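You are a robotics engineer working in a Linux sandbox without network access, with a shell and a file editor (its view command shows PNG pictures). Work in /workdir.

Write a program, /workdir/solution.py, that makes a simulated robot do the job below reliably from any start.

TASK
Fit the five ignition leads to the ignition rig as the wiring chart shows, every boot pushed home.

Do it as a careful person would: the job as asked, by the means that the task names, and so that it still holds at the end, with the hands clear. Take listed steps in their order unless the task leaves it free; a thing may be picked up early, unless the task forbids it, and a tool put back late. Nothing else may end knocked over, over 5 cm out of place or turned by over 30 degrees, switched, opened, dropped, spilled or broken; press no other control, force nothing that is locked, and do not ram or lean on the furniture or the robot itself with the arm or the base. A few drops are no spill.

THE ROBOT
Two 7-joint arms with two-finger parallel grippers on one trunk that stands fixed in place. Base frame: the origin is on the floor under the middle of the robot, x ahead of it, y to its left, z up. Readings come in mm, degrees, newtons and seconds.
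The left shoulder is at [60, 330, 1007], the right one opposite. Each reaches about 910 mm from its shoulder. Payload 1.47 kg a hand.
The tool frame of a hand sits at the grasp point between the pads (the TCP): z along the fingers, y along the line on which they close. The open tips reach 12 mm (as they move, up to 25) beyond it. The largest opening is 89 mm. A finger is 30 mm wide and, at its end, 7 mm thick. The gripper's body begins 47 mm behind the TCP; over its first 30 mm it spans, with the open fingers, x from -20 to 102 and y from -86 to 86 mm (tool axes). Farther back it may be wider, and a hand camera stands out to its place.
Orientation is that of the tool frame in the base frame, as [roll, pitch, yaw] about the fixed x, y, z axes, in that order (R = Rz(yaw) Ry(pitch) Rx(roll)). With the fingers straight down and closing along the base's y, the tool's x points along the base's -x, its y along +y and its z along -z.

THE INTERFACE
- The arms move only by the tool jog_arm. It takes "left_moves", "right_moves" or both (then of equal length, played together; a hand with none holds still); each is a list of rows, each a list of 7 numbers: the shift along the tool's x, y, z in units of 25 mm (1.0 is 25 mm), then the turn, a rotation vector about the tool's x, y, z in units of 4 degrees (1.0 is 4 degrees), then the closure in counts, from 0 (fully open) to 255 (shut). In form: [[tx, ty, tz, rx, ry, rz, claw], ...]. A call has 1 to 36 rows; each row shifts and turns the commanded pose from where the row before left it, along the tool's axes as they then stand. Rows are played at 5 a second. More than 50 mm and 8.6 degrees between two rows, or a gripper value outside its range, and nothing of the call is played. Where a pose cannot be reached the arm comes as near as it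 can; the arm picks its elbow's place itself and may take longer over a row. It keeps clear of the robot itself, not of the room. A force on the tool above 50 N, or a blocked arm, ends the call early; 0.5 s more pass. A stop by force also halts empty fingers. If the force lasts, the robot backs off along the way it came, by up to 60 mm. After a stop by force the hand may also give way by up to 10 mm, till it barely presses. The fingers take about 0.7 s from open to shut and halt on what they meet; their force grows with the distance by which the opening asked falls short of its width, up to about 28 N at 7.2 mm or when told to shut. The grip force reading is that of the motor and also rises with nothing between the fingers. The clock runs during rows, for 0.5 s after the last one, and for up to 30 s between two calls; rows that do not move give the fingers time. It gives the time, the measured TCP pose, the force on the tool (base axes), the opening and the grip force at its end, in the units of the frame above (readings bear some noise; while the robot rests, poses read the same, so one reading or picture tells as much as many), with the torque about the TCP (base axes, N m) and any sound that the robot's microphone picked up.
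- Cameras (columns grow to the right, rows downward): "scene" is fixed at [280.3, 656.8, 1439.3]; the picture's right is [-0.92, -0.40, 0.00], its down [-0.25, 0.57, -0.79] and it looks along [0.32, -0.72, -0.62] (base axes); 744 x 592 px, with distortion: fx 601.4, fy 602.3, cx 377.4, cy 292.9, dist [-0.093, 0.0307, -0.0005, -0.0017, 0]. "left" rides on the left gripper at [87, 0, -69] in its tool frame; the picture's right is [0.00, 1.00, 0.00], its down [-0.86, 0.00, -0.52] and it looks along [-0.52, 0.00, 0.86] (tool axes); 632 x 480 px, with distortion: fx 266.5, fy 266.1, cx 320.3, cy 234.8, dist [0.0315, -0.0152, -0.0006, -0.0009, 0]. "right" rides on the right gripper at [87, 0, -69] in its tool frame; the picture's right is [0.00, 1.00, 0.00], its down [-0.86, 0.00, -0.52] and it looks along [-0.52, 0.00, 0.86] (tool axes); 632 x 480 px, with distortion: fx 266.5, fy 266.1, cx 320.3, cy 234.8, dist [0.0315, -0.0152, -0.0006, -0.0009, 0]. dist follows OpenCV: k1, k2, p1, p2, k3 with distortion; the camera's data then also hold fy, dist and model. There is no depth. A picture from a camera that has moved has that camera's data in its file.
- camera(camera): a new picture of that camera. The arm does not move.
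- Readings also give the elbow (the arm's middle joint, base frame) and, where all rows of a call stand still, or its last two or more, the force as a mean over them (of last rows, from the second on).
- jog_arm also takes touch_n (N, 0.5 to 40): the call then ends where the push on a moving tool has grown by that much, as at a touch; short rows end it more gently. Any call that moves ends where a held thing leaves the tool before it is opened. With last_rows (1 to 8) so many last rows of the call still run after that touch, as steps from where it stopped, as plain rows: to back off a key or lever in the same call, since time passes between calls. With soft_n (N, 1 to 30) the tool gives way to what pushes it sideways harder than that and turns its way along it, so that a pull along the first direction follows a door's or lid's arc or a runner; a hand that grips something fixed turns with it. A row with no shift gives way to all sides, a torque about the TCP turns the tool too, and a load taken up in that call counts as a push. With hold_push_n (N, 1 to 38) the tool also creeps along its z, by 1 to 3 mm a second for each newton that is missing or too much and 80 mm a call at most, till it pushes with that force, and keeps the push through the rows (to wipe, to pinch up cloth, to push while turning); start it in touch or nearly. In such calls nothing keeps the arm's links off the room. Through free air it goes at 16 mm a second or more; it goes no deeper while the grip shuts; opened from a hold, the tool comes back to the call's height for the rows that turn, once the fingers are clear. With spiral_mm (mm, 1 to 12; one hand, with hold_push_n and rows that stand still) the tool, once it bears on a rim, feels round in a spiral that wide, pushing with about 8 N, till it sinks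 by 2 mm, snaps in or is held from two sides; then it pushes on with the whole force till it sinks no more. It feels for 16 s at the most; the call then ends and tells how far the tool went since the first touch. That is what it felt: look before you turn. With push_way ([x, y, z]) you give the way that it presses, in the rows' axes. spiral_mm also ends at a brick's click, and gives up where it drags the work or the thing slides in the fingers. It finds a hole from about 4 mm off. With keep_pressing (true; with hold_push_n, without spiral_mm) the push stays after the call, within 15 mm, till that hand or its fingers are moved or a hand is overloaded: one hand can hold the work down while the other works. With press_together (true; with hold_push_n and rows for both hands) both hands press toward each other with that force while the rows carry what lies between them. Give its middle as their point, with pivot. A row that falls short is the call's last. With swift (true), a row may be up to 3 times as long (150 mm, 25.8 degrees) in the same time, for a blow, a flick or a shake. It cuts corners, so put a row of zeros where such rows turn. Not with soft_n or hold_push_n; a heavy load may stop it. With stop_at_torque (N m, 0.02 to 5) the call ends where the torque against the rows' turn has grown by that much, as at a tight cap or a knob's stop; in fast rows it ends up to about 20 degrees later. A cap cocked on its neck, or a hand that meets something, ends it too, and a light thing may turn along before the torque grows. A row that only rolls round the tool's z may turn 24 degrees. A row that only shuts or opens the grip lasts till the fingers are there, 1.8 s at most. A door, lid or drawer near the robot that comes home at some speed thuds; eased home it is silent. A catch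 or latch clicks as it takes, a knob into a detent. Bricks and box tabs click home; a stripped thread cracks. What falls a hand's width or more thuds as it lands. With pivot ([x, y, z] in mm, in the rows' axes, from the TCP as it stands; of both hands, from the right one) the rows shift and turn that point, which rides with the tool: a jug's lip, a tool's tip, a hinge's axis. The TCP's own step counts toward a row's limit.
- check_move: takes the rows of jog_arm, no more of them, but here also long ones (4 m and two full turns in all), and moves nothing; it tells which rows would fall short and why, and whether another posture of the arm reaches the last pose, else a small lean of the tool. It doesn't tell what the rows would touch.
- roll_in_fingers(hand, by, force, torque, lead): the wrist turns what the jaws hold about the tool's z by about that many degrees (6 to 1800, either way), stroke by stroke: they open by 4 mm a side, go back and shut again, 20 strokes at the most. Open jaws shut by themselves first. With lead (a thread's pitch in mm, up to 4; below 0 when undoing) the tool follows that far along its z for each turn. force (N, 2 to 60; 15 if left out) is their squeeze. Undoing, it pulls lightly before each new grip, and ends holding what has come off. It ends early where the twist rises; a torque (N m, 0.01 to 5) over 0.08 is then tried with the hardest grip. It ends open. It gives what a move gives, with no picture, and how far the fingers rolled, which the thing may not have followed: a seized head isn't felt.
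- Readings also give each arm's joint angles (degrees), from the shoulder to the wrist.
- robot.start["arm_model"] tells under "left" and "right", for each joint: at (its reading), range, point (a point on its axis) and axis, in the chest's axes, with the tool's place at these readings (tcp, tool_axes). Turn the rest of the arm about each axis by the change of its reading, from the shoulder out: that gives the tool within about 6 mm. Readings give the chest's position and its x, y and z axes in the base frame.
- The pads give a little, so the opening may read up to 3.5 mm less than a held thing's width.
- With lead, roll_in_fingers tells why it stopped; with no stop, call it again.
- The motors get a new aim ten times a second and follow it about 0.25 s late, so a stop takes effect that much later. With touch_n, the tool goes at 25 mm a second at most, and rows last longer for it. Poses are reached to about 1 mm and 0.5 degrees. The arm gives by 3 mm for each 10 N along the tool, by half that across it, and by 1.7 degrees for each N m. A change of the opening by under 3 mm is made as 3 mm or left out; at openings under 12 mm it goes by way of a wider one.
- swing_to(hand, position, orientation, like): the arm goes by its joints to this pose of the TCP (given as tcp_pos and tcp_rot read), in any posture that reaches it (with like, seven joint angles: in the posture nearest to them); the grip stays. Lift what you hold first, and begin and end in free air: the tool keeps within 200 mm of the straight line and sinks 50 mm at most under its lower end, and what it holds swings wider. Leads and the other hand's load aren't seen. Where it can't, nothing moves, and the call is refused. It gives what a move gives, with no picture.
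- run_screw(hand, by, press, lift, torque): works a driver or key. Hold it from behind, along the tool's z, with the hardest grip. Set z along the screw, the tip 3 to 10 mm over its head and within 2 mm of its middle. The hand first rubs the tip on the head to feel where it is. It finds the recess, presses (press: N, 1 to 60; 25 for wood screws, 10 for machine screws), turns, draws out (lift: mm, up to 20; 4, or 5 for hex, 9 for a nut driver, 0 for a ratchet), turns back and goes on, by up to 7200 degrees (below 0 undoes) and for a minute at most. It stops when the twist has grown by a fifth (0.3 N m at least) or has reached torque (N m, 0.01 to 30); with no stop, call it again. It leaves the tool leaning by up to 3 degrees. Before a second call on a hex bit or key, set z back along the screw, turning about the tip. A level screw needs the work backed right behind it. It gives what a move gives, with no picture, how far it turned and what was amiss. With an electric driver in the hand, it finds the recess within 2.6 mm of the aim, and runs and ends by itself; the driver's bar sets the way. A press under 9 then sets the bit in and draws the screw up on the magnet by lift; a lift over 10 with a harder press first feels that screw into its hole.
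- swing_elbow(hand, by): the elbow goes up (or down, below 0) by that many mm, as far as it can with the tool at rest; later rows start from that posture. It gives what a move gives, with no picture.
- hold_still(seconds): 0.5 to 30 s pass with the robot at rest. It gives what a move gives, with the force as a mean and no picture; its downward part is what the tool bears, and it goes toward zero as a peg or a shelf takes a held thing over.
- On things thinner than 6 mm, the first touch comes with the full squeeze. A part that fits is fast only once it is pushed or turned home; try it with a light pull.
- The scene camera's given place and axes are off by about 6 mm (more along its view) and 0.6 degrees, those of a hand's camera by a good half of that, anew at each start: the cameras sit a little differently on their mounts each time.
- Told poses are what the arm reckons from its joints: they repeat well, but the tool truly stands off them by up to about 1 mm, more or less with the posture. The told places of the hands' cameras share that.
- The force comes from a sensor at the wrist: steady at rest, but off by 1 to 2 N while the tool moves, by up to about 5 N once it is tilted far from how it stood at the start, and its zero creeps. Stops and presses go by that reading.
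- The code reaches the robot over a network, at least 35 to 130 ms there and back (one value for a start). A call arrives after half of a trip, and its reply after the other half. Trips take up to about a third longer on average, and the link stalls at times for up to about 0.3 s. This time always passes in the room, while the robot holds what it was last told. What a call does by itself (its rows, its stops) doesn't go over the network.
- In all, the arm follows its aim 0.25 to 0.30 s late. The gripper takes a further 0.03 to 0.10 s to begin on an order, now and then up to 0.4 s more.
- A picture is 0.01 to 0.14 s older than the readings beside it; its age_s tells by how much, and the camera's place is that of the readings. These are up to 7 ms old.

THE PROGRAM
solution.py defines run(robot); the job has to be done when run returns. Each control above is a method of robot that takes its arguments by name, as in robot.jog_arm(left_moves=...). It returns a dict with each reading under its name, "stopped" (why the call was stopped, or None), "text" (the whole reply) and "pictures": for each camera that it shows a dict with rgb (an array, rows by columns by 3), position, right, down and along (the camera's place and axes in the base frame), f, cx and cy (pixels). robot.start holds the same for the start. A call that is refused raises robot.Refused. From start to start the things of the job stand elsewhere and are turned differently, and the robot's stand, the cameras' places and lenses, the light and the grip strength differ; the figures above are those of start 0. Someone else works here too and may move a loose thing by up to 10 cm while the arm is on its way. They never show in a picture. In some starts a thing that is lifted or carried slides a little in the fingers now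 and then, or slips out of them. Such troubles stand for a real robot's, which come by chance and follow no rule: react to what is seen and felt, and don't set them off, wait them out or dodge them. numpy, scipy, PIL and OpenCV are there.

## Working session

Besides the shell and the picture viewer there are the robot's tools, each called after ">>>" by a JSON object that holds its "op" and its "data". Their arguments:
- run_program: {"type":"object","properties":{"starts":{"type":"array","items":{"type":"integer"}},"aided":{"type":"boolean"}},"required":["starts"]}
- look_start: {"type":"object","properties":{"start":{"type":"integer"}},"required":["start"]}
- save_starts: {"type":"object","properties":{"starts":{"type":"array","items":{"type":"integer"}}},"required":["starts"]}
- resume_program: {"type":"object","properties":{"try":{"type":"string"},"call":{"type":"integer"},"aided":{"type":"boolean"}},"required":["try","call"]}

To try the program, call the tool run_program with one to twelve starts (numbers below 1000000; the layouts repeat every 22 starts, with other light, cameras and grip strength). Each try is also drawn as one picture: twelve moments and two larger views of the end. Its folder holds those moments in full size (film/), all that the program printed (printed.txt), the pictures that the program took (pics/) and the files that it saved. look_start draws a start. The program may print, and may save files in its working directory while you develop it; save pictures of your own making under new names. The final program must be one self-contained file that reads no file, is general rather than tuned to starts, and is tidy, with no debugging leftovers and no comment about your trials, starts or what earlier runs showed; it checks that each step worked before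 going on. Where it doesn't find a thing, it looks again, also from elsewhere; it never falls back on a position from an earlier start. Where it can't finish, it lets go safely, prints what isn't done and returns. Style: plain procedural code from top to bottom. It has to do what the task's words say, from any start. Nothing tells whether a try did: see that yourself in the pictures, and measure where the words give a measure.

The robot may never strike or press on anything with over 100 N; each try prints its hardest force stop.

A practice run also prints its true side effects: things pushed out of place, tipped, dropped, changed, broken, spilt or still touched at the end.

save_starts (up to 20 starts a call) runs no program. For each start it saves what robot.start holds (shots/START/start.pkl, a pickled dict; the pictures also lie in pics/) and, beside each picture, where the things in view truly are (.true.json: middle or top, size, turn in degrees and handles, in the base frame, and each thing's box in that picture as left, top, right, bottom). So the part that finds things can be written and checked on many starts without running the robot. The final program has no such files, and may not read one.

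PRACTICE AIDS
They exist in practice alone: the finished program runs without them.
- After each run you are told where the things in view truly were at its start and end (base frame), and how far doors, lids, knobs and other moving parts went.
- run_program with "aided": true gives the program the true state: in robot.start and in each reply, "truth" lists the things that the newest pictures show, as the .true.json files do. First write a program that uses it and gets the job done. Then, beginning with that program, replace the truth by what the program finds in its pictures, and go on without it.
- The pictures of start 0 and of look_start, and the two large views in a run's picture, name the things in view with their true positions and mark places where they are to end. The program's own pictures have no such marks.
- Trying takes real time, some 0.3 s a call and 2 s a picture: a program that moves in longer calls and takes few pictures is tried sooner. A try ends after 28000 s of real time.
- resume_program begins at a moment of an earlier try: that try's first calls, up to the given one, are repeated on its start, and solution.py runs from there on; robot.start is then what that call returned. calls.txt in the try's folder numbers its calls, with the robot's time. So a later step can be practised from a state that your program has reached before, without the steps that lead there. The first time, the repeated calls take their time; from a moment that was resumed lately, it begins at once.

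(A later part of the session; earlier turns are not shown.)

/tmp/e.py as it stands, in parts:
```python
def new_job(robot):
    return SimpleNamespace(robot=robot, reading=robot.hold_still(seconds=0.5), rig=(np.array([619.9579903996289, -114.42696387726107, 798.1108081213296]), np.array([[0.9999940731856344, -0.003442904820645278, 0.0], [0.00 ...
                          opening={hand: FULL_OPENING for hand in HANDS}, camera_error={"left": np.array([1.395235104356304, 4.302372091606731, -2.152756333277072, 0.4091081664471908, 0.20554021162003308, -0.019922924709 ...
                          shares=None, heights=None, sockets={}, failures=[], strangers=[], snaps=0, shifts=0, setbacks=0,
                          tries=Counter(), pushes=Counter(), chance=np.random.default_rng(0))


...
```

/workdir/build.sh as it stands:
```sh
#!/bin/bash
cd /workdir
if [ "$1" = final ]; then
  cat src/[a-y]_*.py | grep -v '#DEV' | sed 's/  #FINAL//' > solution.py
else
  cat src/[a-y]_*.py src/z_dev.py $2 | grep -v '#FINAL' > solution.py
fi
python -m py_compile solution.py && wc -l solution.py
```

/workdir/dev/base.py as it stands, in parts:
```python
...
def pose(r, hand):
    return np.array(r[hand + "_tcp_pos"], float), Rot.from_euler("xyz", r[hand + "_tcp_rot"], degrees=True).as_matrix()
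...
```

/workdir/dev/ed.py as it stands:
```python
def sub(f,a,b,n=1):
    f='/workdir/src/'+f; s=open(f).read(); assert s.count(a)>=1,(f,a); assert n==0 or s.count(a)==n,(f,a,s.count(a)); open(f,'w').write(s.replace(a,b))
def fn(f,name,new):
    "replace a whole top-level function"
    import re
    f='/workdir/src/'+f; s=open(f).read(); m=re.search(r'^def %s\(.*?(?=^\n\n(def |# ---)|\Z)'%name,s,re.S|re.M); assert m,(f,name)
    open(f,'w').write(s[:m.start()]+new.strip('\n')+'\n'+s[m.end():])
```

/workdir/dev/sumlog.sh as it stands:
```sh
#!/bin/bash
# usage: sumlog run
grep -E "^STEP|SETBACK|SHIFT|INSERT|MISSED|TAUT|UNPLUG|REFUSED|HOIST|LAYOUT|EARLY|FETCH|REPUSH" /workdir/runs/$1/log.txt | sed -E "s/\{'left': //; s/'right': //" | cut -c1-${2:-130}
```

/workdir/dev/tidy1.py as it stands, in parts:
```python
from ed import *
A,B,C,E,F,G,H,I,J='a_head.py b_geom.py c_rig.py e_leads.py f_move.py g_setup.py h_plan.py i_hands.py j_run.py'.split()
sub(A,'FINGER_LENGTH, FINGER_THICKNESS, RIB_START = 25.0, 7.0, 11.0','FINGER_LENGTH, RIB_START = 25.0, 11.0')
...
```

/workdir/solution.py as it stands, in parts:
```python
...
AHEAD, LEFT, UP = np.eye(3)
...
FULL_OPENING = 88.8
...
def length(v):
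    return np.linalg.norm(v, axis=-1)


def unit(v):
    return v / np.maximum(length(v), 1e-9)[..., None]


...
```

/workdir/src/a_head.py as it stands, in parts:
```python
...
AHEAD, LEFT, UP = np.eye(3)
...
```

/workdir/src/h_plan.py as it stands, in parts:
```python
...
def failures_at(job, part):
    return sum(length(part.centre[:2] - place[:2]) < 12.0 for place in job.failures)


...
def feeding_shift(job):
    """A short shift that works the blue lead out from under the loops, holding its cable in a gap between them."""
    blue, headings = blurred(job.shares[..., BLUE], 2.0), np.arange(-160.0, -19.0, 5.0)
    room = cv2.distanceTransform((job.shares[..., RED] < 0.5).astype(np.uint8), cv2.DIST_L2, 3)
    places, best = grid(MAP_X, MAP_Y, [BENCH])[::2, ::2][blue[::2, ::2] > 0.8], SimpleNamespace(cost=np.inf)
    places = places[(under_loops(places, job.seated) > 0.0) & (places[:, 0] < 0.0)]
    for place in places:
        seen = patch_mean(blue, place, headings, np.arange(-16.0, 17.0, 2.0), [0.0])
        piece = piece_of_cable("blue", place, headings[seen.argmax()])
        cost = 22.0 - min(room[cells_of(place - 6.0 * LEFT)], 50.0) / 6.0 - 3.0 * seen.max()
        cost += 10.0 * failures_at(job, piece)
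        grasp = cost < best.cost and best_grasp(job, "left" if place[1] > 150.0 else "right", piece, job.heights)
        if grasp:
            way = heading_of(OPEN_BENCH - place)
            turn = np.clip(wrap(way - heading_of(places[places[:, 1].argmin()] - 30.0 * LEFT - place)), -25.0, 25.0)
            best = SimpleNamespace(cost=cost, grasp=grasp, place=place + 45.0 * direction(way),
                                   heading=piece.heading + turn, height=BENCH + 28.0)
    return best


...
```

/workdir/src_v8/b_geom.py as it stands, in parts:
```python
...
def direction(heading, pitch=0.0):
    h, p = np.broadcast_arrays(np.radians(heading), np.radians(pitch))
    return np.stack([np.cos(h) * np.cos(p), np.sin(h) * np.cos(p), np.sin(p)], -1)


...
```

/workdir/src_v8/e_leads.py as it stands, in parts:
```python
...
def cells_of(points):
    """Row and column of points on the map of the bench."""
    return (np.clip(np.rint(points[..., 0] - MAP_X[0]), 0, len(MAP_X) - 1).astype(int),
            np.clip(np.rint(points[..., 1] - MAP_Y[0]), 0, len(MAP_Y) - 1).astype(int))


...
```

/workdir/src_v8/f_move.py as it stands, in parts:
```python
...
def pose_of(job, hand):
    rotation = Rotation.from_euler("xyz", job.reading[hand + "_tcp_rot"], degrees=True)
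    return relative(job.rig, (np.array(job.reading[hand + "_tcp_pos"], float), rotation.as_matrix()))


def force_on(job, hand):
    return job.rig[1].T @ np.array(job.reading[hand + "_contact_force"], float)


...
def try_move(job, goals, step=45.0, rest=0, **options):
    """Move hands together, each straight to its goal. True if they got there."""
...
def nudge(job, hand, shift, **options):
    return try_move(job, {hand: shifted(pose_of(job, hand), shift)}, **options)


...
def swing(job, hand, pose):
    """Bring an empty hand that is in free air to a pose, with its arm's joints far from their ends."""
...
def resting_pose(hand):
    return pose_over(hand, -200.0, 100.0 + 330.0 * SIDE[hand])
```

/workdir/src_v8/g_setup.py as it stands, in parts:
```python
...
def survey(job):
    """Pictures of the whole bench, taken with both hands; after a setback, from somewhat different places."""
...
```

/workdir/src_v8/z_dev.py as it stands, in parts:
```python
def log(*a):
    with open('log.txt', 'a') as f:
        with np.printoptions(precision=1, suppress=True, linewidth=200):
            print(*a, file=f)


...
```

```bash
cd /workdir; cat src/j_run.py; cat dev/pics.py dev/surveys.py dev/mkexp.py dev/exp_go.py
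```

```text
# ---------------------------------------------------------------- the job

def loose_leads(job, views):
    """The leads that have a boot lying on the bench."""
    job.shares = bench_map(views)
    boots = [boot for boot in find_boots(job.shares)
             if not (boot.centre[0] > -50.0 and abs(direction(boot.heading)[0]) > 0.85
                     and any(abs(boot.centre[1] - SOCKETS[socket]) < 35.0 for socket in job.seated))]
    job.heights = height_map(job, job.shares, boots)
    leads = pair_up(job.shares, boots)
    for lead in leads:
        lead.buried = leads_above(job.shares, lead, leads)
    return leads


def covered_sides(lead, loops):
    """The sides on which these loops would keep a hand from a lead's boot.

    The blue lead is drawn out by its right end, so only that counts. That end must also leave the nook beside the coil,
    as soon as no other lead lies on it and at the latest before tower D is taken.
    """
    if lead.colour == "red":
        return {side for side, boot in lead.ends.items() if under_loops(boot.centre, loops) > 0.0}
    deepest = 60.0 if lead.buried > 0.5 and "D" not in loops else -55.0
    return {"right"} if under_loops(lead.path[-1], RED_SOCKETS) > deepest else set()


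def blue_shift(job, leads):
    """The best way to bring the blue lead, whole or in the parts that are seen of it, to the right of the red loops."""
    shifts = [best_shift_of(job, lead, {"left"}, RED_SOCKETS) for lead in leads] + [feeding_shift(job)]
    return min(shifts, key=lambda shift: shift.cost)


def clearing_shift(job, lead, loops):
    if lead.colour == "blue":
        return blue_shift(job, [lead])
    return best_shift_of(job, lead, covered_sides(lead, loops), loops)


def has_strayed(job, lead):
    """Whether one end of a lead lies out of sight on the rig or hangs over the bench's front edge."""
    x, y, _ = lead.path[job.shares[..., CHANNEL[lead.colour]][cells_of(lead.path)] > 0.5].T
    return len(lead.ends) == 1 and (np.sum((x > 10.0) & (y > -180.0) & (y < 385.0)) > 8 or np.any(x < FRONT_EDGE - 4.0))


def touches(lead, points, gap):
    return distances(points_of(lead), points).min() < gap


def red_choices(job, sockets, leads):
    """Things (cost, action, its arguments) that could be done next toward fitting a red lead, the topmost first.

    A lead is fitted once both its boots can be taken and its loop will cover no other boot; until then leads are
    shifted. The longer that goes on, the more is left to chance, so that no fruitless shift is repeated for ever.
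    """
    def weariness():
        return 0.5 * job.shifts + max(job.shifts + job.setbacks - 3, 0) * job.chance.random()

    loops = job.seated | set(sockets.values())
    covered = [(lead, clearing_shift(job, lead, loops)) for lead in leads if covered_sides(lead, loops)]
    for lead in leads:
        burden = 3.5 * min(lead.buried, 1.3) - lead.path[:, 0].mean() / 100.0
        if lead.colour == "blue":
            reds = [other for other in leads if other.colour == "red"]
            if lead.path[-1, 1] > -350.0 and any(touches(lead, points_of(other), 14.0) for other in reds):
                shift = clearing_shift(job, lead, loops)
                yield burden - 0.7 + 0.15 * shift.cost + weariness(), shift_lead, shift
            continue
        grasps = fitting_grasps(job, lead, sockets)
        shifts = [shift for other, shift in covered if other is not lead]
        burden += len(shifts)
        if len(grasps) == 2:
            yield burden + 4.0 * len(shifts), fit_red, sockets, grasps
        else:
            shifts = [best_shift_of(job, lead, set(HANDS) - set(grasps), loops)]
            blocked = [boot for side, boot in lead.ends.items() if side not in grasps]
            shifts += [clearing_shift(job, other, loops) for other in leads if other.colour == "blue"
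                       and other.buried < 0.5 and any(touches(other, boot.centre[None], 26.0) for boot in blocked)]
            for grasp in filter(None, (best_grasp(job, hand, boot, job.heights) for hand, boot in lead.ends.items())):
                cost = -4.0 if has_strayed(job, lead) else burden + 1.3
                yield cost + 2.0 * failures_at(job, grasp.part) + weariness(), hoist, grasp
        for shift in shifts:
            yield burden + 0.15 * shift.cost + weariness(), shift_lead, shift


def start_red(job, sockets, leads):
    choices = list(red_choices(job, sockets, leads))
    for c in choices: log('   CHOICE', round(c[0], 1), c[1].__name__, *([c[3]['left'].part.centre[:2]] if c[1] is fit_red else [c[2].part.centre[:2]] if c[1] is hoist else [round(c[2].cost, 1)] + ([c[2].grasp.part.centre[:2], c[2].place[:2]] if c[2].cost < np.inf else [])))  #DEV
    cost, action, *arguments = min(choices, key=lambda choice: choice[0], default=(np.inf, None))
    if cost == np.inf:
        raise Setback("no red lead can be taken")
    action(job, *arguments)


def start_blue(job, sockets, leads):
    """Draw the blue lead out to the right of the red loops, and from there plug its left end into the distributor."""
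    for lead in leads:
        grasp = fitting_grasps(job, lead, sockets).get("left")
        if grasp and under_loops(grasp.part.centre, job.seated) < (10.0 if job.shifts < 3 else 60.0):
            return fit_blue(job, sockets["left"], grasp, lead)
    shift = blue_shift(job, leads)
    if shift.cost == np.inf:
        raise Setback("the blue lead cannot be taken")
    return shift_lead(job, shift)


def possible_ends(job, leads, kind):
    """The boots of this kind, each as a lead of its own, that may be the half fitted lead's loose end; likeliest first.

    That end has no partner on the bench (counts 1), and it does not lie where another lead's boot lay (counts 2).
    """
    ends = [SimpleNamespace(colour=lead.colour, ends={side: boot}, path=lead.path, likelihood=(len(lead.ends) == 1)
                            + 2 * all(length(boot.centre[:2] - place[:2]) > 15.0 for place in job.strangers))
            for lead in leads for side, boot in lead.ends.items() if boot.kind == kind]
    return sorted(ends, key=lambda end: -end.likelihood)


def finish_lead(job, colour, sockets, leads):
    """Fit the loose end of a lead whose other end is in. If that keeps failing, unplug it and lay it out afresh."""
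    fixed, side = HANDS if sockets["left"] in job.seated else HANDS[::-1]
    hand, socket = hand_for(colour, side), sockets[side]
    job.tries[socket] += 1
    if job.tries[socket] > 7:
        log('   UNPLUG', sockets[fixed])  #DEV
        job.tries[socket] = 0
        return unplug(job, hand_for(colour, fixed), sockets[fixed], colour)
    overhang = pieces_at_edge(job, hand, colour, [lead for lead in leads if len(lead.ends) == 2])
    for lead in possible_ends(job, leads, kind_for(socket)):
        if lead.likelihood > (2 if overhang and colour == "red" else 0):
            for grasp in fitting_grasps(job, lead, dict.fromkeys(HANDS, socket)).values():
                return fit_red(job, sockets, {side: grasp}) if colour == "red" else fit_blue(job, socket, grasp, lead)
            shift = best_shift_of(job, lead, set(lead.ends), job.seated, anchor=sockets[fixed])
            if shift.cost < np.inf:
                return shift_lead(job, shift)
    for grasp in filter(None, (best_grasp(job, hand, piece, job.heights) for piece in overhang if colour == "blue")):
        return fetch(job, grasp, sockets[fixed])
    job.tries[socket] += 3
    raise Setback(f"the loose end for socket {socket} cannot be taken")


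def check_sockets(job, views):
    """Forget boots that are not in their sockets after all. Gives how far those stand out that are not surely home."""
    outs = {socket: standing_out(views, socket) for socket in job.seated}
    log('   OUT', outs)  #DEV
    job.seated = {socket for socket, out in outs.items() if out is not None}
    job.snapped &= job.seated
    return {socket: max(outs[socket], 0.0) for socket in sorted(job.seated)
            if outs[socket] > 3.0 or socket not in job.snapped}


def next_step(job, plan):
    """Look at everything and do the next thing that is needed. False if nothing is left to do."""
    views = survey(job)
    for socket, out in check_sockets(job, views).items():
        if job.pushes[socket] < 3:
            log('   REPUSH', socket, out)  #DEV
            job.pushes[socket] += 1
            hand = "left" if socket.isdigit() else "right"
            take_seated(job, hand, socket, "red" if socket in RED_SOCKETS else "blue", out)
            push_home(job, hand, socket)
            release(job, hand)
            if out < 1.5:
                job.snapped.add(socket)
            return True
    for colour, sockets in plan:
        fitted = len(job.seated & set(sockets.values()))
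        if fitted < 2:
            job.sockets, leads = sockets, loose_leads(job, views)
            log('STEP', colour, *sockets.values(), fitted, 't', job.reading['t']); log_leads(job, leads)  #DEV
            if fitted:
                finish_lead(job, colour, sockets, [lead for lead in leads if lead.colour == colour])
                return True
            job.strangers = [boot.centre for lead in leads for boot in lead.ends.values()]
            if colour == "red":
                start_red(job, sockets, leads)
            else:
                start_blue(job, sockets, [lead for lead in leads if lead.colour == colour])
            return True
    return False


def let_go(job):
    while job.held:
        with contextlib.suppress(Setback):
            put_away(job, min(job.held))


def fit_leads(job):
    """Work through the leads, the innermost loop first and the blue lead last."""
    wiring = sorted(read_chart(job), key=lambda pair: SOCKETS[pair[1]])
    plan = [("red", {"left": cylinder, "right": tower}) for tower, cylinder in wiring]
    plan.append(("blue", {"left": "middle", "right": "coil"}))
    for _ in range(MOST_STEPS):
        try:
            if not next_step(job, plan):
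                return
            job.setbacks = 0
        except (Setback, job.robot.Refused) as setback:
            log('SETBACK', setback)  #DEV
            print(f"Trying again, as {setback}.")
            let_go(job)
            job.setbacks += 1
            if job.setbacks >= MOST_SETBACKS:
                break
    raise Stuck("too many tries have failed")


def run(robot):
    job = SimpleNamespace(robot=robot, reading=robot.start, rig=(SEARCH_MIDDLE, np.eye(3)),
                          opening={hand: FULL_OPENING for hand in HANDS},
                          camera_error={hand: np.zeros(6) for hand in HANDS},
                          held={}, seated=set(), snapped=set(), shares=None, heights=None, sockets={},
                          failures=[], strangers=[], snaps=0, shifts=0, setbacks=0,
                          tries=Counter(), pushes=Counter(), chance=np.random.default_rng(0))
    try:
        calibrate(job, find_rig(job))
        fit_leads(job)
    except (Stuck, robot.Refused) as trouble:
        print(f"Giving up: {trouble}.")
        with contextlib.suppress(robot.Refused):
            let_go(job)
            for hand in HANDS:
                withdraw(job, hand)
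    missing = [socket for socket in SOCKETS if socket not in job.snapped]
    print(f"Not done: no boot is surely home in {', '.join(missing)}." if missing else "All five leads are fitted.")
from lib import *
run=sys.argv[1]; ims=[]
for n in sys.argv[2:]:
    im=snap(run,int(n))['view'].rgb.copy(); cv2.putText(im,n,(5,18),0,0.6,(0,255,0),2); ims.append(im)
save('m1',tile(ims,2 if len(ims)<=4 else 3))
from lib import *
run=sys.argv[1]; want=[int(a) for a in sys.argv[2:]]
fs=[f for f in sorted(glob.glob(rundir(run)+'/snap*.pkl')) if 'survey' in pickle.load(open(f,'rb'))['tag']]
ims=[]
for k in range(len(fs)//4):
    if want and k not in want: continue
    vs=[lib_ld(f)['view'] for f in fs[4*k:4*k+4]]
    ims.append(upright(rgb_map(vs),'step %d'%k,float(os.environ.get("SC",0.55))))
save('m1',tile(ims,int(os.environ.get("COLS",3))))
# usage: mkexp.py RUN SNAP  -> prints the header of an experiment run() with that run's rig and cameras
from lib import *
s=snap(sys.argv[1],int(sys.argv[2]))
fs=sorted(glob.glob(rundir(sys.argv[1])+'/snap*.pkl'))
err={}
for f in fs[::-1]:
    r=pickle.load(open(f,'rb')); err.setdefault(r['cam'],r['error'])
    if len(err)==2: break
print(f'''

def new_job(robot):
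    return SimpleNamespace(robot=robot, reading=robot.hold_still(seconds=0.5), rig=(np.array({s['rig'][0].tolist()}), np.array({s['rig'][1].tolist()})), held={{}}, seated=set({s['seated']}), snapped=set({s['seated']}),
                          opening={{hand: FULL_OPENING for hand in HANDS}}, camera_error={{"left": np.array({err['left'].tolist()}), "right": np.array({err['right'].tolist()})}},
                          shares=None, heights=None, sockets={{}}, failures=[], strangers=[], snaps=0, shifts=0, setbacks=0,
                          tries=Counter(), pushes=Counter(), chance=np.random.default_rng(0))
''')

def run(robot):
    job = new_job(robot)
    try:
        fit_leads(job)
    except Stuck as trouble:
        print("Giving up", trouble)
    print(sorted(job.snapped))


def read_chart(job):
    return [("A", "1"), ("B", "3"), ("C", "4"), ("D", "2")]
```

```bash
cd /workdir; sed -n 20,32p runs/036_start150/calls.txt | cut -c1-400; ls runs/036_start150/film; cd dev; SC=0.9 COLS=2 python surveys.py 036_start150 0 1 2 3; cp ../v/m1.png ../v/m2.png; python pics.py 036_start150 3 5 6 8
```

```text
20 32.9 s camera
21 35.7 s jog_arm
22 35.7 s camera
23 38.3 s jog_arm
24 38.3 s camera
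25 41.1 s jog_arm
26 41.1 s camera
27 43.6 s jog_arm
28 43.6 s camera
29 46.0 s jog_arm
30 48.8 s swing_to
31 51.7 s jog_arm
32 51.7 s camera
00_0s.png
01_36s.png
02_62s.png
03_109s.png
04_156s.png
05_220s.png
06_275s.png
07_385s.png
08_543s.png
09_717s.png
10_797s.png
11_891s.png
```

View /workdir/v/m1.png

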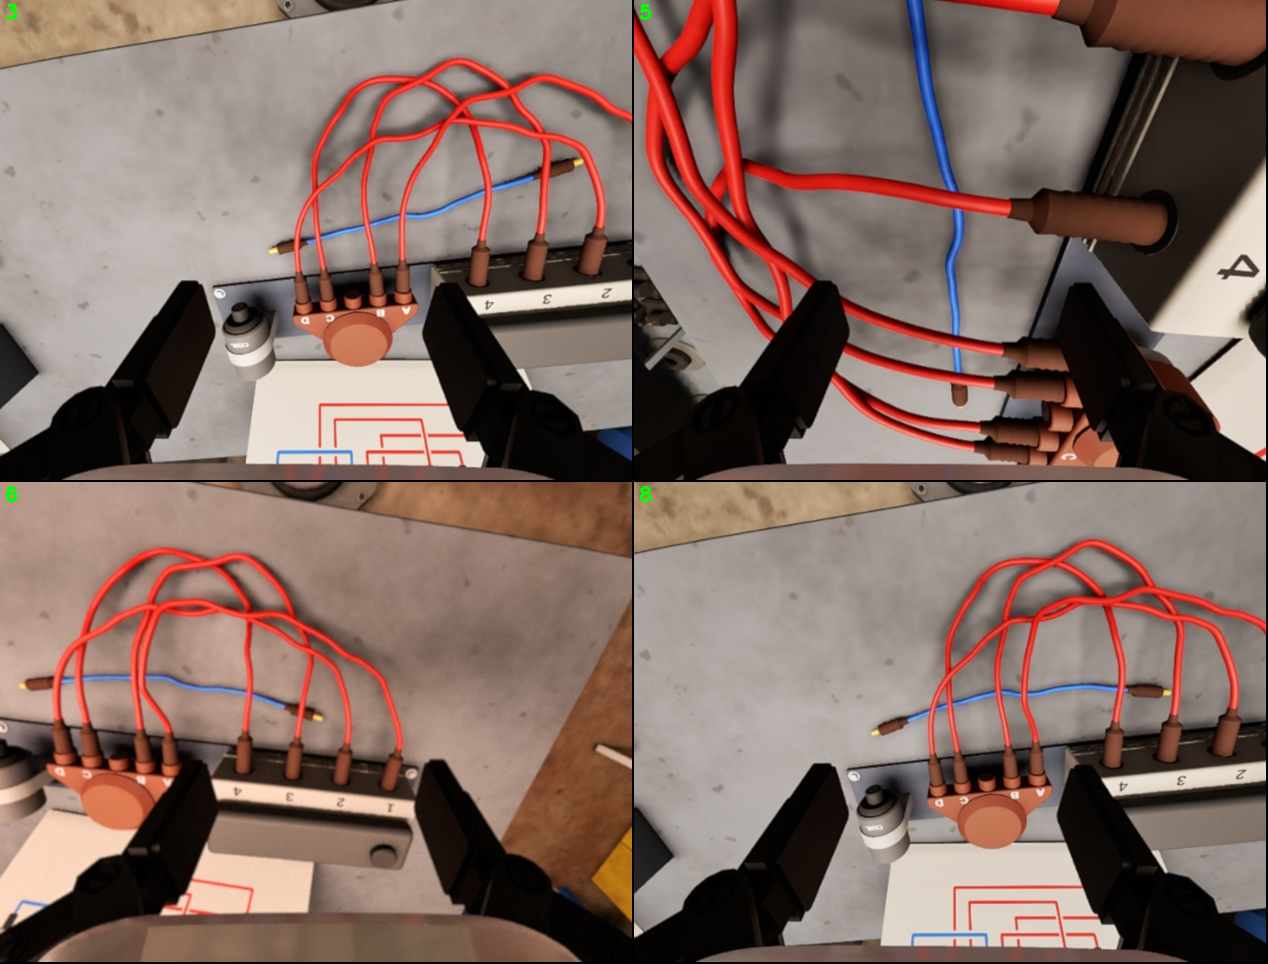

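View /workdir/v/m2.png

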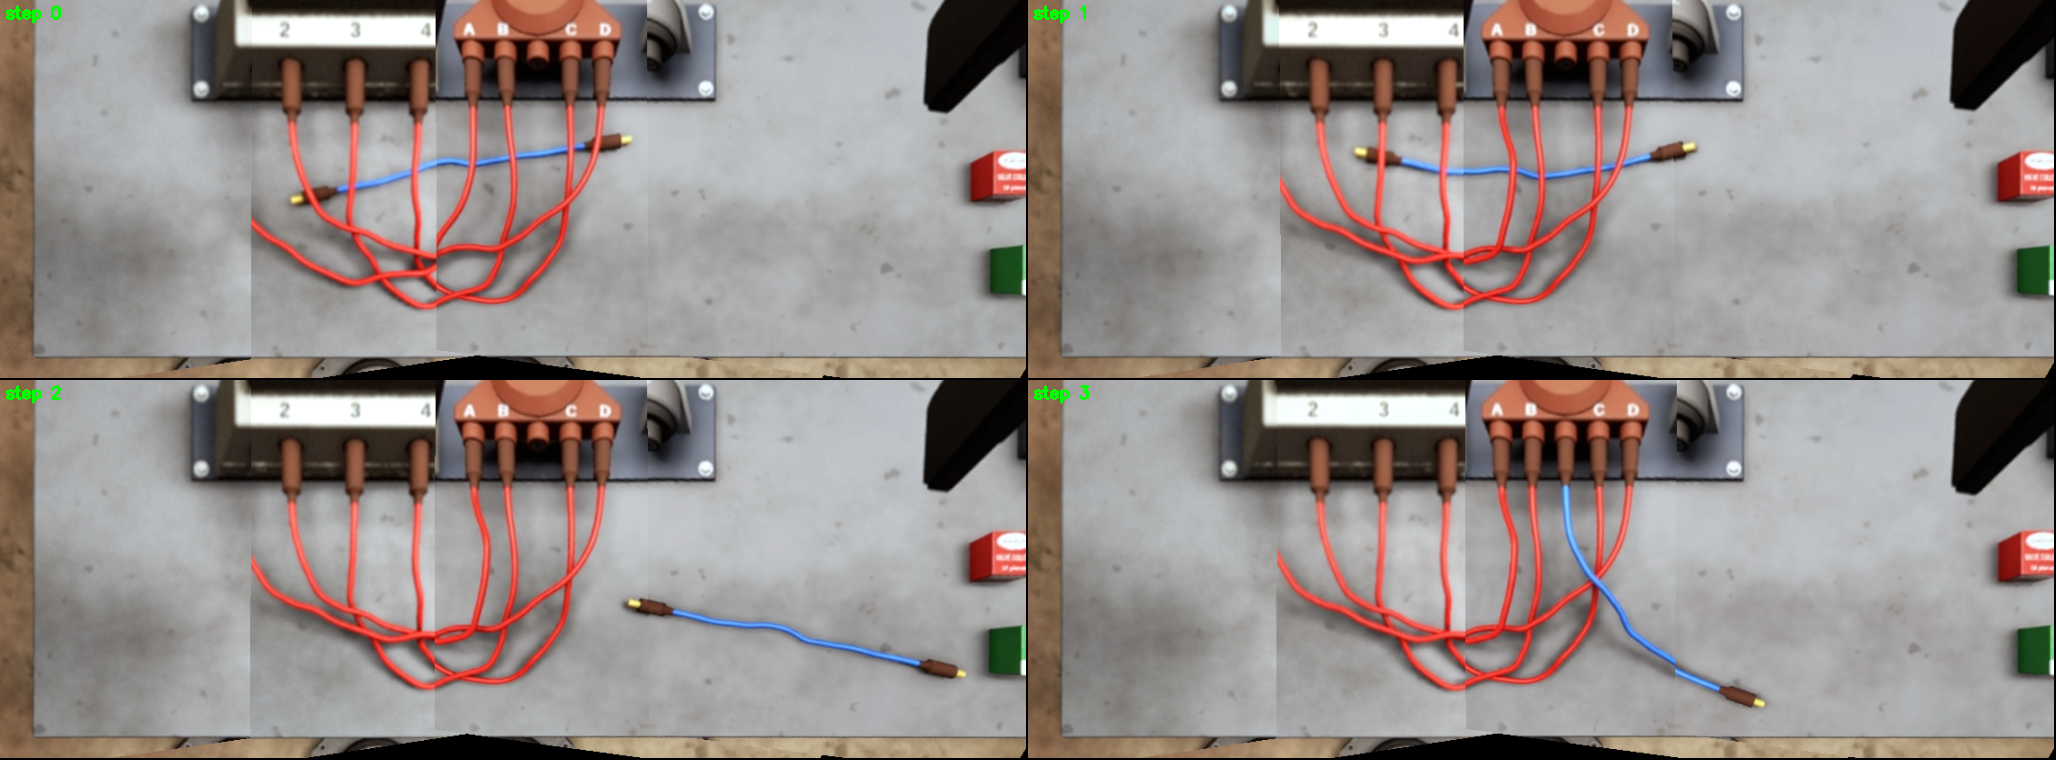

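```bash
cd /workdir; cat > dev/t62.py <<'E'
import glob,re,numpy as np
rows=[]
for f in sorted(glob.glob('/workdir/runs/0[23]*_start*/log.txt')):
    L=open(f).read().splitlines()
    for i,l in enumerate(L):
        m=re.match(r'\s+#(\d+) [\d.]+ withdraw ([LR]) \[([^\]]*)\] \[([^\]]*)\] F \[([^\]]*)\] w ([\d.]+)',l)
        if m:
            p=np.array(m[3].split(),float); F=np.array(m[5].split(),float); w=float(m[6])
            if 44<p[2]<80 and w<40: rows.append((np.linalg.norm(F),f.split('/')[-2],m[1],m[2],p,m[4],F,w))
rows.sort(key=lambda r:-r[0])
print(len(rows), np.percentile([r[0] for r in rows],[50,90,99]))
for r in rows[:20]: print(r)
E
python dev/t62.py
```

```text
563 [0.59160798 1.24016023 2.01562593]
(np.float64(5.801723881744114), '036_start150', '25', 'R', array([-84.9,  59.9,  60.4]), '-104.5    0.    -0.5', array([ 0.5,  3.5, -4.6]), 9.9)
(np.float64(2.773084924772409), '021_start106', '70', 'R', array([-205.6, -125.2,   60.9]), '-79.8  -0.    0. ', array([ 2. ,  1.2, -1.5]), 11.2)
(np.float64(2.437211521390788), '022_start106', '290', 'R', array([-213.3, -114.6,   60.5]), '-106.3    0.8    0.1', array([ 1.7,  0.4, -1.7]), 10.4)
(np.float64(2.258317958127243), '024_start95', '719', 'R', array([-187.7, -142.1,   60.5]), '-95.7   0.3   0. ', array([-1.4, -0.5, -1.7]), 19.2)
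(np.float64(2.2405356502408083), '024_start95', '826', 'R', array([-159.9, -158.6,   60.1]), '-96.    1.1   0.5', array([-1.3, -0.3, -1.8]), 20.4)
(np.float64(2.024845673131659), '021_start106', '53', 'R', array([-204.6, -124.5,   59.7]), '-80.3  -0.1   0.2', array([ 1.5,  0.8, -1.1]), 10.8)
(np.float64(2.009975124224178), '024_start95', '789', 'L', array([-23.3, 325.3,  44.7]), '-0.3  4.9  0.1', array([-1.6, -0.2, -1.2]), 21.2)
(np.float64(1.9339079605813716), '024_start95', '766', 'R', array([-14.8,  59.8,  45.6]), '-0.4 -2.2 -0.2', array([-0.9, -0.2, -1.7]), 19.6)
(np.float64(1.9026297590440449), '024_start95', '790', 'L', array([-23.2, 324.7,  60. ]), '-0.3  4.9  0.1', array([-1.5, -0.4, -1.1]), 21.2)
(np.float64(1.8708286933869707), '020_start106', '490', 'R', array([-179.2, -158.8,   59.3]), '-80.  -0.   0.', array([ 1. ,  0.9, -1.3]), 10.8)
(np.float64(1.841195263952197), '033_start130', '480', 'R', array([-101. , -209.4,   60.5]), '-56.7   0.2   0.1', array([-1.7,  0.5,  0.5]), 10.1)
(np.float64(1.7233687939614089), '033_start130', '436', 'R', array([-20.4,  60.7,  46.5]), '-0.9  3.2 -0.2', array([-1.6,  0.5,  0.4]), 19.7)
(np.float64(1.7233687939614086), '033_start129', '451', 'R', array([ -25.2, -140.4,   59.4]), '-0.4  8.4  0.2', array([-0.6, -1.5, -0.6]), 20.0)
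(np.float64(1.7146428199482247), '024_start95', '544', 'R', array([-77.5, -21.1,  60.1]), '-49.8   0.3  14.1', array([-1. , -0.5, -1.3]), 22.8)
(np.float64(1.7), '027_start106', '259', 'R', array([-174.4, -218.4,   60.1]), '-89.7   0.    0.1', array([ 0.8,  0. , -1.5]), 19.6)
(np.float64(1.6401219466856725), '024_start95', '642', 'L', array([-217.4,  308. ,   59.9]), '105.7   0.1   0.3', array([-1.4, -0.3, -0.8]), 21.6)
(np.float64(1.6309506430300091), '022_start106', '236', 'R', array([-325. ,  -19.8,   60. ]), '-178.6   -0.    -0.2', array([ 1.1,  0.1, -1.2]), 20.0)
(np.float64(1.6031219541881399), '025_start95', '623', 'L', array([-242.9,  293.7,   59.7]), '139.9  -0.1   0. ', array([-1.1, -0.6, -1. ]), 21.6)
(np.float64(1.5937377450509227), '033_start129', '412', 'R', array([-20.7,   0.6,  45.9]), '179.4  -1.6  -0.1', array([-0.7, -1.3, -0.6]), 19.6)
(np.float64(1.57797338380595), '025_start95', '649', 'L', array([-211.3,   58. ,   59.9]), '87.8  0.4 -0.1', array([-1. , -0.7, -1. ]), 21.6)
```

```bash
cd /workdir/dev; cat > /tmp/p.py <<'E'
from ed import *
fn('f_move','withdraw','''def shed_cable(job, hand):
    """If a cable clings to the empty hand, give way to it sideways until it drops off."""
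    for _ in range(4):
        if length(force_on(job, hand)) > 3.5:
            nudge(job, hand, 15.0 * unit(force_on(job, hand) * [1.0, 1.0, 0.0]), step=5.0, touch_n=5.0)


def withdraw(job, hand):
    """Draw an empty hand back along its fingers, lift it over the rig and take it to its resting pose."""
    if pose_of(job, hand)[0][2] < 50.0:
        nudge(job, hand, -28.0 * pose_of(job, hand)[1][:, 2], step=15.0)
        if pose_of(job, hand)[0][2] < 45.0:
            nudge(job, hand, (60.0 - pose_of(job, hand)[0][2]) * UP, step=25.0)
        shed_cable(job, hand)
    job.opening[hand] = FULL_OPENING
    arrived = try_move(job, {hand: resting_pose(hand)})
    joints = job.reading[hand + "_joint angles"]
    if not arrived or abs(joints[2]) > 45.0 or joints[6] > 0.0:
        swing(job, hand, resting_pose(hand))
''')
E
cat ed.py; cp /tmp/p.py p_tmp.py; python p_tmp.py; grep -n "def shed_cable" -A24 ../src/f_move.py; tail -25 ../solution.py | head -12 | cut -c1-200; grep -n "survey" ../runs/035_start150/calls.txt | head -2; python frompics.py 035_start150 | tail -20
```

```text
def sub(f,a,b,n=1):
    f='/workdir/src/'+f; s=open(f).read(); assert s.count(a)>=1,(f,a); assert n==0 or s.count(a)==n,(f,a,s.count(a)); open(f,'w').write(s.replace(a,b))
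def fn(f,name,new):
    "replace a whole top-level function"
    import re
    f='/workdir/src/'+f; s=open(f).read(); m=re.search(r'^def %s\(.*?(?=^\n\n(def |# ---)|\Z)'%name,s,re.S|re.M); assert m,(f,name)
    open(f,'w').write(s[:m.start()]+new.strip('\n')+'\n'+s[m.end():])


def log_leads(job, leads):
    for lead in leads:
        log('   LEAD', lead.colour, 'bur', round(lead.buried, 1), *[(h[0], b.centre[:2].round().tolist(), int(b.heading)) for h, b in lead.ends.items()])


def new_job(robot):
    return SimpleNamespace(robot=robot, reading=robot.hold_still(seconds=0.5), rig=(np.array([619.9579903996289, -114.42696387726107, 798.1108081213296]), np.array([[0.9999940731856344, -0.00344290482
                          opening={hand: FULL_OPENING for hand in HANDS}, camera_error={"left": np.array([1.395235104356304, 4.302372091606731, -2.152756333277072, 0.4091081664471908, 0.20554021162003
                          shares=None, heights=None, sockets={}, failures=[], strangers=[], snaps=0, shifts=0, setbacks=0,
                          tries=Counter(), pushes=Counter(), chance=np.random.default_rng(0))
035_start150 [ 619.96 -114.43  798.11] 0.21728585353716312
  survey 0 snap 17 call 42 
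  survey 1 snap 27 call 113 4C
  survey 2 snap 37 call 183 34BC
  survey 3 snap 47 call 249 234BCD
  survey 4 snap 54 call 290 234BCD
  survey 5 snap 65 call 361 1234ABCD
  survey 6 snap 69 call 372 1234ABCD
  survey 7 snap 73 call 382 1234ABCD
  survey 8 snap 77 call 393 1234ABCD
  survey 9 snap 81 call 403 1234ABCD
  survey 10 snap 85 call 413 1234ABCD
  survey 11 snap 89 call 423 1234ABCD
  survey 12 snap 93 call 434 1234ABCD
  survey 13 snap 97 call 445 1234ABCD
  survey 14 snap 101 call 456 1234ABCD
  survey 15 snap 105 call 467 1234ABCD
  survey 16 snap 109 call 478 1234ABCDTraceback (most recent call last):
  File "/workdir/dev/p_tmp.py", line 2, in <module>
    fn('f_move','withdraw','''def shed_cable(job, hand):
    ~~^^^^^^^^^^^^^^^^^^^^^^^^^^^^^^^^^^^^^^^^^^^^^^^^^^
        """If a cable clings to the empty hand, give way to it sideways until it drops off."""
        ^^^^^^^^^^^^^^^^^^^^^^^^^^^^^^^^^^^^^^^^^^^^^^^^^^^^^^^^^^^^^^^^^^^^^^^^^^^^^^^^^^^^^^
    ...<16 lines>...
            swing(job, hand, resting_pose(hand))
            ^^^^^^^^^^^^^^^^^^^^^^^^^^^^^^^^^^^^
    ''')
    ^^^^
  File "/workdir/dev/ed.py", line 6, in fn
    f='/workdir/src/'+f; s=open(f).read(); m=re.search(r'^def %s\(.*?(?=^\n\n(def |# ---)|\Z)'%name,s,re.S|re.M); assert m,(f,name)
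                           ~~~~^^^
FileNotFoundError: [Errno 2] No such file or directory: '/workdir/src/f_move'
```

```bash
cd /workdir/dev; sed -i "s/fn('f_move'/fn('f_move.py'/" p_tmp.py; python p_tmp.py; grep -n "def shed_cable" -A24 ../src/f_move.py; python mkexp.py 035_start150 65 > /tmp/e150.py; cat exp_go.py >> /tmp/e150.py; python mkexp.py 035_start145 63 > /tmp/e145.py; cat exp_go.py >> /tmp/e145.py; cd ..; ./build.sh dev /tmp/e150.py; grep -o "seated=set([^)]*)" /tmp/e150.py /tmp/e145.py
```

```text
79:def shed_cable(job, hand):
80-    """If a cable clings to the empty hand, give way to it sideways until it drops off."""
81-    for _ in range(4):
82-        if length(force_on(job, hand)) > 3.5:
83-            nudge(job, hand, 15.0 * unit(force_on(job, hand) * [1.0, 1.0, 0.0]), step=5.0, touch_n=5.0)
84-
85-
86-def withdraw(job, hand):
87-    """Draw an empty hand back along its fingers, lift it over the rig and take it to its resting pose."""
88-    if pose_of(job, hand)[0][2] < 50.0:
89-        nudge(job, hand, -28.0 * pose_of(job, hand)[1][:, 2], step=15.0)
90-        if pose_of(job, hand)[0][2] < 45.0:
91-            nudge(job, hand, (60.0 - pose_of(job, hand)[0][2]) * UP, step=25.0)
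92-        shed_cable(job, hand)
93-    job.opening[hand] = FULL_OPENING
94-    arrived = try_move(job, {hand: resting_pose(hand)})
95-    joints = job.reading[hand + "_joint angles"]
96-    if not arrived or abs(joints[2]) > 45.0 or joints[6] > 0.0:
97-        swing(job, hand, resting_pose(hand))
98-
99-
100-def look(job, hand):
101-    view = view_of(take_picture(job, hand), job.camera_error[hand], job.rig)
102-    view.shares = colour_shares(view.rgb, bench_colour(view))
103-    return view
1675 solution.py
/tmp/e150.py:seated=set(['1', '2', '3', '4', 'A', 'B', 'C', 'D'])
/tmp/e145.py:seated=set(['1', '2', '3', '4', 'A', 'B', 'C', 'D'])
```

>>> {"op": "resume_program", "data": {"try": "035_start150", "call": 361}}

```text
start 150: the program ran to its end; ended at 870 s after 143 calls; force stops 0; side effects: none; picture: runs/037_start150/film.png
truly, at the start (base frame, mm): plug lead middle [404.0, 91.0, 744.0]; long boot middle [428.0, 364.0, 748.0], turned -8.0 degrees; short boot middle [386.0, -172.0, 747.0], turned -4.0 degrees; plug lead middle [470.0, -114.0, 749.0]; long boot middle [380.0, 145.0, 748.0], turned -155.0 degrees; short boot middle [533.0, -370.0, 748.0], turned 3.0 degrees; plug lead middle [445.0, -20.0, 744.0]; long boot middle [448.0, 254.0, 748.0], turned 4.0 degrees; short boot middle [440.0, -282.0, 747.0], turned 5.0 degrees; plug lead middle [525.0, 10.0, 746.0]; long boot middle [502.0, 282.0, 748.0], turned 0.0 degrees; short boot middle [599.0, -240.0, 748.0], turned 13.0 degrees; coil lead middle [557.0, -69.0, 744.0]; short boot middle [535.0, 98.0, 747.0], turned 7.0 degrees; short boot middle [576.0, -236.0, 748.0], turned 8.0 degrees
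truly, at the end (base frame, mm): plug lead middle [469.0, -1.0, 773.0]; long boot middle [606.0, 90.0, 798.0], turned -88.0 degrees; short boot middle [610.0, -85.0, 798.0], turned 91.0 degrees; plug lead middle [470.0, -59.0, 772.0]; long boot middle [606.0, 30.0, 798.0], turned 90.0 degrees; short boot middle [610.0, -145.0, 798.0], turned 87.0 degrees; plug lead middle [489.0, -13.0, 784.0]; long boot middle [607.0, 150.0, 798.0], turned -88.0 degrees; short boot middle [610.0, -175.0, 798.0], turned 87.0 degrees; plug lead middle [478.0, 75.0, 779.0]; long boot middle [607.0, 210.0, 798.0], turned -88.0 degrees; short boot middle [609.0, -55.0, 798.0], turned 89.0 degrees; coil lead middle [521.0, -186.0, 794.0]; short boot middle [610.0, -115.0, 798.0], turned -89.0 degrees; short boot middle [610.0, -255.0, 798.0], turned 91.0 degrees; box of valve collets middle [530.0, -620.0, 756.0], turned -90.0 degrees
['1', '2', '3', '4', 'A', 'B', 'C', 'D', 'coil', 'middle']
```

```bash
cd /workdir; sed -n 13,38p runs/037_start150/log.txt | cut -c1-170; dev/sumlog.sh 037_start150
```

```text
STEP blue middle coil 0 t 633.6
   LEAD blue bur 0.0 ('r', [-50.0, -80.0], -84)
   SHIFT 15.6 right blue 3.5 [-72.  106.  -55.7] -> [-82.8  62.3 -59.2] -105 -31
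  #12 640.1 hover R [-72.7 106.4  26.4] [-85.    0.2   0.3] F [0.  0.9 0.4] w 88.4 J [ 52  33 -21  99  14  51 -71]  
  #13 pic 5 right ['hover', 'aim_at_cable']
   GRASP right 3.5 along 0.0 turn 0.0 lean 0.0 roll 0.0 depth 2.3
  #14 642.0 close_on R [-68.8 106.5  -4.4] [-89.   -0.1  -0.1] F [0.  0.7 0.6] w 14.0 J [ 51  36 -20  98  16  48 -68]  
  #15 645.0 close_on R [-68.1 106.4 -31.9] [-89.   -0.1  -0.1] F [0.1 0.7 2.2] w 14.0 J [ 51  40 -21  99  19  45 -70]  
  #16 646.1 set_opening R [-67.8 106.3 -32.2] [-89.   -0.1   0. ] F [0.6 0.6 2.7] w 6.0 J [ 51  40 -21  99  18  45 -70]  
  #17 648.0 carry_to R [-68.5 106.7  -9.2] [-89.   -0.1   0. ] F [-0.2  0.6  0.3] w 5.7 J [ 51  37 -21  98  17  48 -69]  
  #18 651.0 carry_to R [-81.8  64.6  -7.6] [-104.1    0.1    0.1] F [2.5 5.6 0.3] w 5.7 J [ 53  32 -25 108  18  44 -58]  
  #19 651.9 carry_to R [-83.2  62.5  -7.7] [-104.7   -0.2   -0.2] F [2.4 5.6 0.4] w 5.7 J [ 53  32 -25 108  19  44 -58]  
  #20 653.5 lay_down R [-84.1  64.2 -19.7] [-104.7   -0.1   -0.1] F [-2.6  2.2  0.9] w 5.7 J [ 52  33 -24 108  19  43 -58] row 6 (right hand): the force on the tool chang
  #21 654.7 set_opening R [-84.6  64.4 -20.1] [-104.8   -0.    -0.2] F [-3.5  2.2  0.6] w 9.9 J [ 52  33 -24 108  19  43 -58]  
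  #22 655.4 withdraw L [-124.3  440.4  190.1] [ 7.8 -8.   0.2] F [ 0.1  0.4 -0.6] w 88.4 J [ -20   -1   20  113    1   76 -172]  
  #23 656.8 withdraw R [-84.1  63.9   6.1] [-104.8   -0.    -0.3] F [-3.2  2.4 -0.9] w 9.9 J [ 53  30 -25 108  17  46 -57]  
  #24 658.5 withdraw R [-82.1  62.5  63.2] [-104.8   -0.1   -0.1] F [-0.2  0.7  0.9] w 10.9 J [ 54  24 -26 106  13  53 -54]  
  #25 662.2 withdraw R [-124.5 -240.8  190.7] [-8.  -8.1 -0.2] F [0.  0.8 0.7] w 88.9 J [  29    0  -32  112    0   76 -176]  
  #26 664.4 survey L [-123.4  220.5  191.6] [ 8.1 -8.  -0.2] F [ 0.2  0.3 -0.4] w 88.4 J [  -4   10   31  102    0   76 -144]  
  #27 pic 6 left ['survey', 'next_step']
  #28 666.6 survey L [-123.9  441.6  190.4] [ 8.1 -8.  -0.3] F [ 0.2  0.1 -0.4] w 88.4 J [ -18   -1   18  113    2   76 -173]  
  #29 pic 7 left ['survey', 'next_step']
  #30 668.9 survey R [-124.3  -20.6  190.5] [-8.  -8.1 -0.2] F [0.  0.5 0.7] w 88.9 J [  39    7  -18  104    6   76 -153]  
  #31 pic 8 right ['survey', 'next_step']
  #32 671.1 survey R [-124.9 -241.1  190.4] [-8.  -8.2 -0.2] F [0.1 0.9 0.7] w 88.9 J [  25   -1  -28  113    0   76 -176]  
  #33 pic 9 right ['survey', 'next_step']
STEP blue middle coil 0 t 633.6
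   SHIFT 15.6 right blue 3.5 [-72.  106.  -55.7] -> [-82.8  62.3 -59.2] -105 -31
STEP blue middle coil 0 t 671.1
   SHIFT 3.2 right blue 8.0 [ -58.  -118.   -51.2] -> [-210.  -450.   -59.2] -104 71
STEP blue middle coil 0 t 733.8
   INSERT middle 0.0 0.0 [ 1.2  0.2 -0.4] [-4.   1.6  1.2]
STEP blue middle coil 1 t 803.1
   INSERT coil 0.0 0.0 [ 2.1 -0.3 -1.6] [-1.8  2.4 -2.8]
```

```bash
cd /workdir; grep -n " 65[0-9]\.\| 66[0-2]\." runs/036_start150/calls.txt; cd dev; python mkexp.py 035_start150 65 > /tmp/e.py; cat >> /tmp/e.py <<'E'

def run(robot):
    job = new_job(robot)
    job.opening["right"] = 10.5
    withdraw(job, "right")
    survey(job)
E
cd ..; ./build.sh dev /tmp/e.py
```

```text
381:381 652.3 s jog_arm
382:382 653.1 s jog_arm
383:383 654.9 s jog_arm
384:384 655.9 s jog_arm
385:385 656.6 s jog_arm
386:386 658.0 s jog_arm
387:387 659.5 s jog_arm
388:388 661.8 s jog_arm
1669 solution.py
```

>>> {"op": "resume_program", "data": {"try": "036_start150", "call": 386}}

```text
start 150: the program ran to its end; ended at 683 s after 16 calls; force stops 0; side effects: none; picture: runs/038_start150/film.png
truly, at the start (base frame, mm): plug lead middle [404.0, 91.0, 744.0]; long boot middle [428.0, 364.0, 748.0], turned -8.0 degrees; short boot middle [386.0, -172.0, 747.0], turned -4.0 degrees; plug lead middle [470.0, -114.0, 749.0]; long boot middle [380.0, 145.0, 748.0], turned -155.0 degrees; short boot middle [533.0, -370.0, 748.0], turned 3.0 degrees; plug lead middle [445.0, -20.0, 744.0]; long boot middle [448.0, 254.0, 748.0], turned 4.0 degrees; short boot middle [440.0, -282.0, 747.0], turned 5.0 degrees; plug lead middle [525.0, 10.0, 746.0]; long boot middle [502.0, 282.0, 748.0], turned 0.0 degrees; short boot middle [599.0, -240.0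, 748.0], turned 13.0 degrees; coil lead middle [557.0, -69.0, 744.0]; short boot middle [535.0, 98.0, 747.0], turned 7.0 degrees; short boot middle [576.0, -236.0, 748.0], turned 8.0 degrees
truly, at the end (base frame, mm): plug lead middle [469.0, -1.0, 773.0]; long boot middle [606.0, 90.0, 798.0], turned -88.0 degrees; short boot middle [610.0, -86.0, 798.0], turned 93.0 degrees; plug lead middle [470.0, -57.0, 772.0]; long boot middle [606.0, 30.0, 798.0], turned 90.0 degrees; short boot middle [610.0, -145.0, 797.0], turned 86.0 degrees; plug lead middle [489.0, -14.0, 784.0]; long boot middle [607.0, 150.0, 798.0], turned -89.0 degrees; short boot middle [610.0, -175.0, 798.0], turned 90.0 degrees; plug lead middle [479.0, 76.0, 780.0]; long boot middle [607.0, 210.0, 798.0], turned -88.0 degrees; short boot middle [609.0, -55.0, 798.0], turned 88.0 degrees; coil lead middle [532.0, -73.0, 746.0]; short boot middle [544.0, 95.0, 748.0], turned -9.0 degrees; short boot middle [533.0, -241.0, 748.0], turned -176.0 degrees; box of valve collets middle [530.0, -620.0, 756.0], turned -90.0 degrees
```

```bash
cd /workdir; cut -c1-200 runs/038_start150/log.txt
```

```text
  #1 661.9 withdraw R [-86.7  60.8  34.7] [-104.7   -0.    -1. ] F [-0.4  2.8 -2.4] w 9.9 J [-14  36  51 106 -32  55 -24]  
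  #2 663.3 withdraw R [-86.5  60.8  59.3] [-104.7   -0.1   -1.1] F [ 0.3  3.3 -3.8] w 9.9 J [-15  33  52 105 -30  58 -26]  
  #3 664.8 shed_cable R [-85.   75.3  60.9] [-104.7    0.1   -1. ] F [-0.1  0.6  0.4] w 10.4 J [-12  35  52 103 -31  59 -24]  
  #4 668.6 withdraw R [-123.6 -239.9  191.1] [-8.  -8.3 -0.1] F [0.  1.  0.8] w 88.9 J [ -84   38   99  110  -34   87 -147]  
  #5 672.5 swing R [-124.3 -240.6  191.1] [-7.8 -8.  -0.1] F [-0.1  0.9  0.5] w 88.9 J [  37   -1  -40  113    0   76 -176]  
  #6 673.2 withdraw L [-124.3  440.7  190.9] [ 8.1 -7.8  0.1] F [ 0.2  0.4 -0.4] w 88.4 J [ -20   -1   19  114    2   76 -172]  
  #7 673.9 withdraw R [-124.3 -240.4  191.1] [-7.8 -7.9 -0.2] F [-0.2  0.9  0.3] w 88.9 J [  37   -1  -40  113    0   76 -176]  
  #8 676.1 survey L [-123.6  220.2  191.3] [ 8.2 -8.1 -0.2] F [ 0.1  0.3 -0.6] w 88.4 J [  -4   10   31  102    0   76 -144]  
  #9 pic 1 left ['survey', 'run']
  #10 678.4 survey L [-124.2  441.5  190.6] [ 7.7 -7.8 -0.1] F [ 0.1 -0.  -0.6] w 88.4 J [ -18   -1   18  114    2   76 -173]  
  #11 pic 2 left ['survey', 'run']
  #12 680.6 survey R [-124.6  -20.   190.7] [-7.8 -7.9 -0.2] F [-0.2  0.6  0.4] w 88.9 J [  47    7  -26  105    7   76 -154]  
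  #13 pic 3 right ['survey', 'run']
  #14 683.0 survey R [-124.7 -242.   190. ] [-8.  -8.1  0.2] F [0.2 0.7 0.6] w 88.9 J [  32   -1  -36  113    0   76 -176]  
  #15 pic 4 right ['survey', 'run']
```

```bash
cd /workdir/dev; cat > p_tmp.py <<'E'
from ed import *
sub('h_plan.py','''        cost = 22.0 - min(room[cells_of(place - 6.0 * LEFT)], 50.0) / 6.0 - 3.0 * seen.max()
        cost += 10.0 * failures_at(job, piece)
''','''        travel = min(room[cells_of(place - 6.0 * LEFT)], 50.0)
        cost = 22.0 - travel / 6.0 - 3.0 * seen.max() + 10.0 * failures_at(job, piece)
''')
sub('h_plan.py','place=place + 45.0 * direction(way)','place=place + max(travel, 20.0) * direction(way)')
E
python p_tmp.py; cat t61.py; python t61.py 035_start150 5; python t61.py 035_start145 5; cd ..; ./build.sh dev /tmp/e145.py
```

```text
# blue lead's clearing shift offline
from lib import *
def mkjob(ss):
    return SimpleNamespace(rig=ss[0]['rig'],seated=set(ss[0]['seated']),failures=[],shifts=0,setbacks=0,held={},sockets={},chance=np.random.default_rng(0))
run=sys.argv[1]
fs=[f for f in sorted(glob.glob(rundir(run)+'/snap*.pkl')) if 'survey' in pickle.load(open(f,'rb'))['tag']]
ims=[]
for k in map(int,sys.argv[2:]):
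    ss=[lib_ld(f) for f in fs[4*k:4*k+4]]
    job=mkjob(ss); vs=[s['view'] for s in ss]
    leads=loose_leads(job,vs)
    print('step',k,''.join(sorted(job.seated)),[(l.colour,list(l.ends)) for l in leads])
    im=draw_leads(rgb_map(vs),[l for l in leads if l.colour=='blue'])
    t=time.time(); feed=feeding_shift(job); t=time.time()-t
    if 1:
            for name,s in [('drag',best_shift_of(job,l,{'left'},RED_SOCKETS)) for l in leads if l.colour=='blue']+[('feed %.1fs'%t,feed)]:
                print('   ',name,round(s.cost,1),*([s.grasp.part.centre[:2],round(s.grasp.part.heading),'->',s.place[:2],round(s.heading)] if s.cost<np.inf else []))
    ims.append(upright(im,'step %d'%k,0.6))
save('m1',tile(ims,2))
step 5 1234ABCD [('blue', ['right'])]
    drag inf
    feed 0.1s 15.8 [-72. 106.] -85 -> [-77.27  84.68] -105
step 5 1234ABCD [('blue', ['right'])]
    drag 4.0 [ -22. -106.] -60 -> [-190. -450.] -97
    feed 0.1s 16.7 [-112.   56.] -65 -> [-115.1    36.24] -90
1675 solution.py
```

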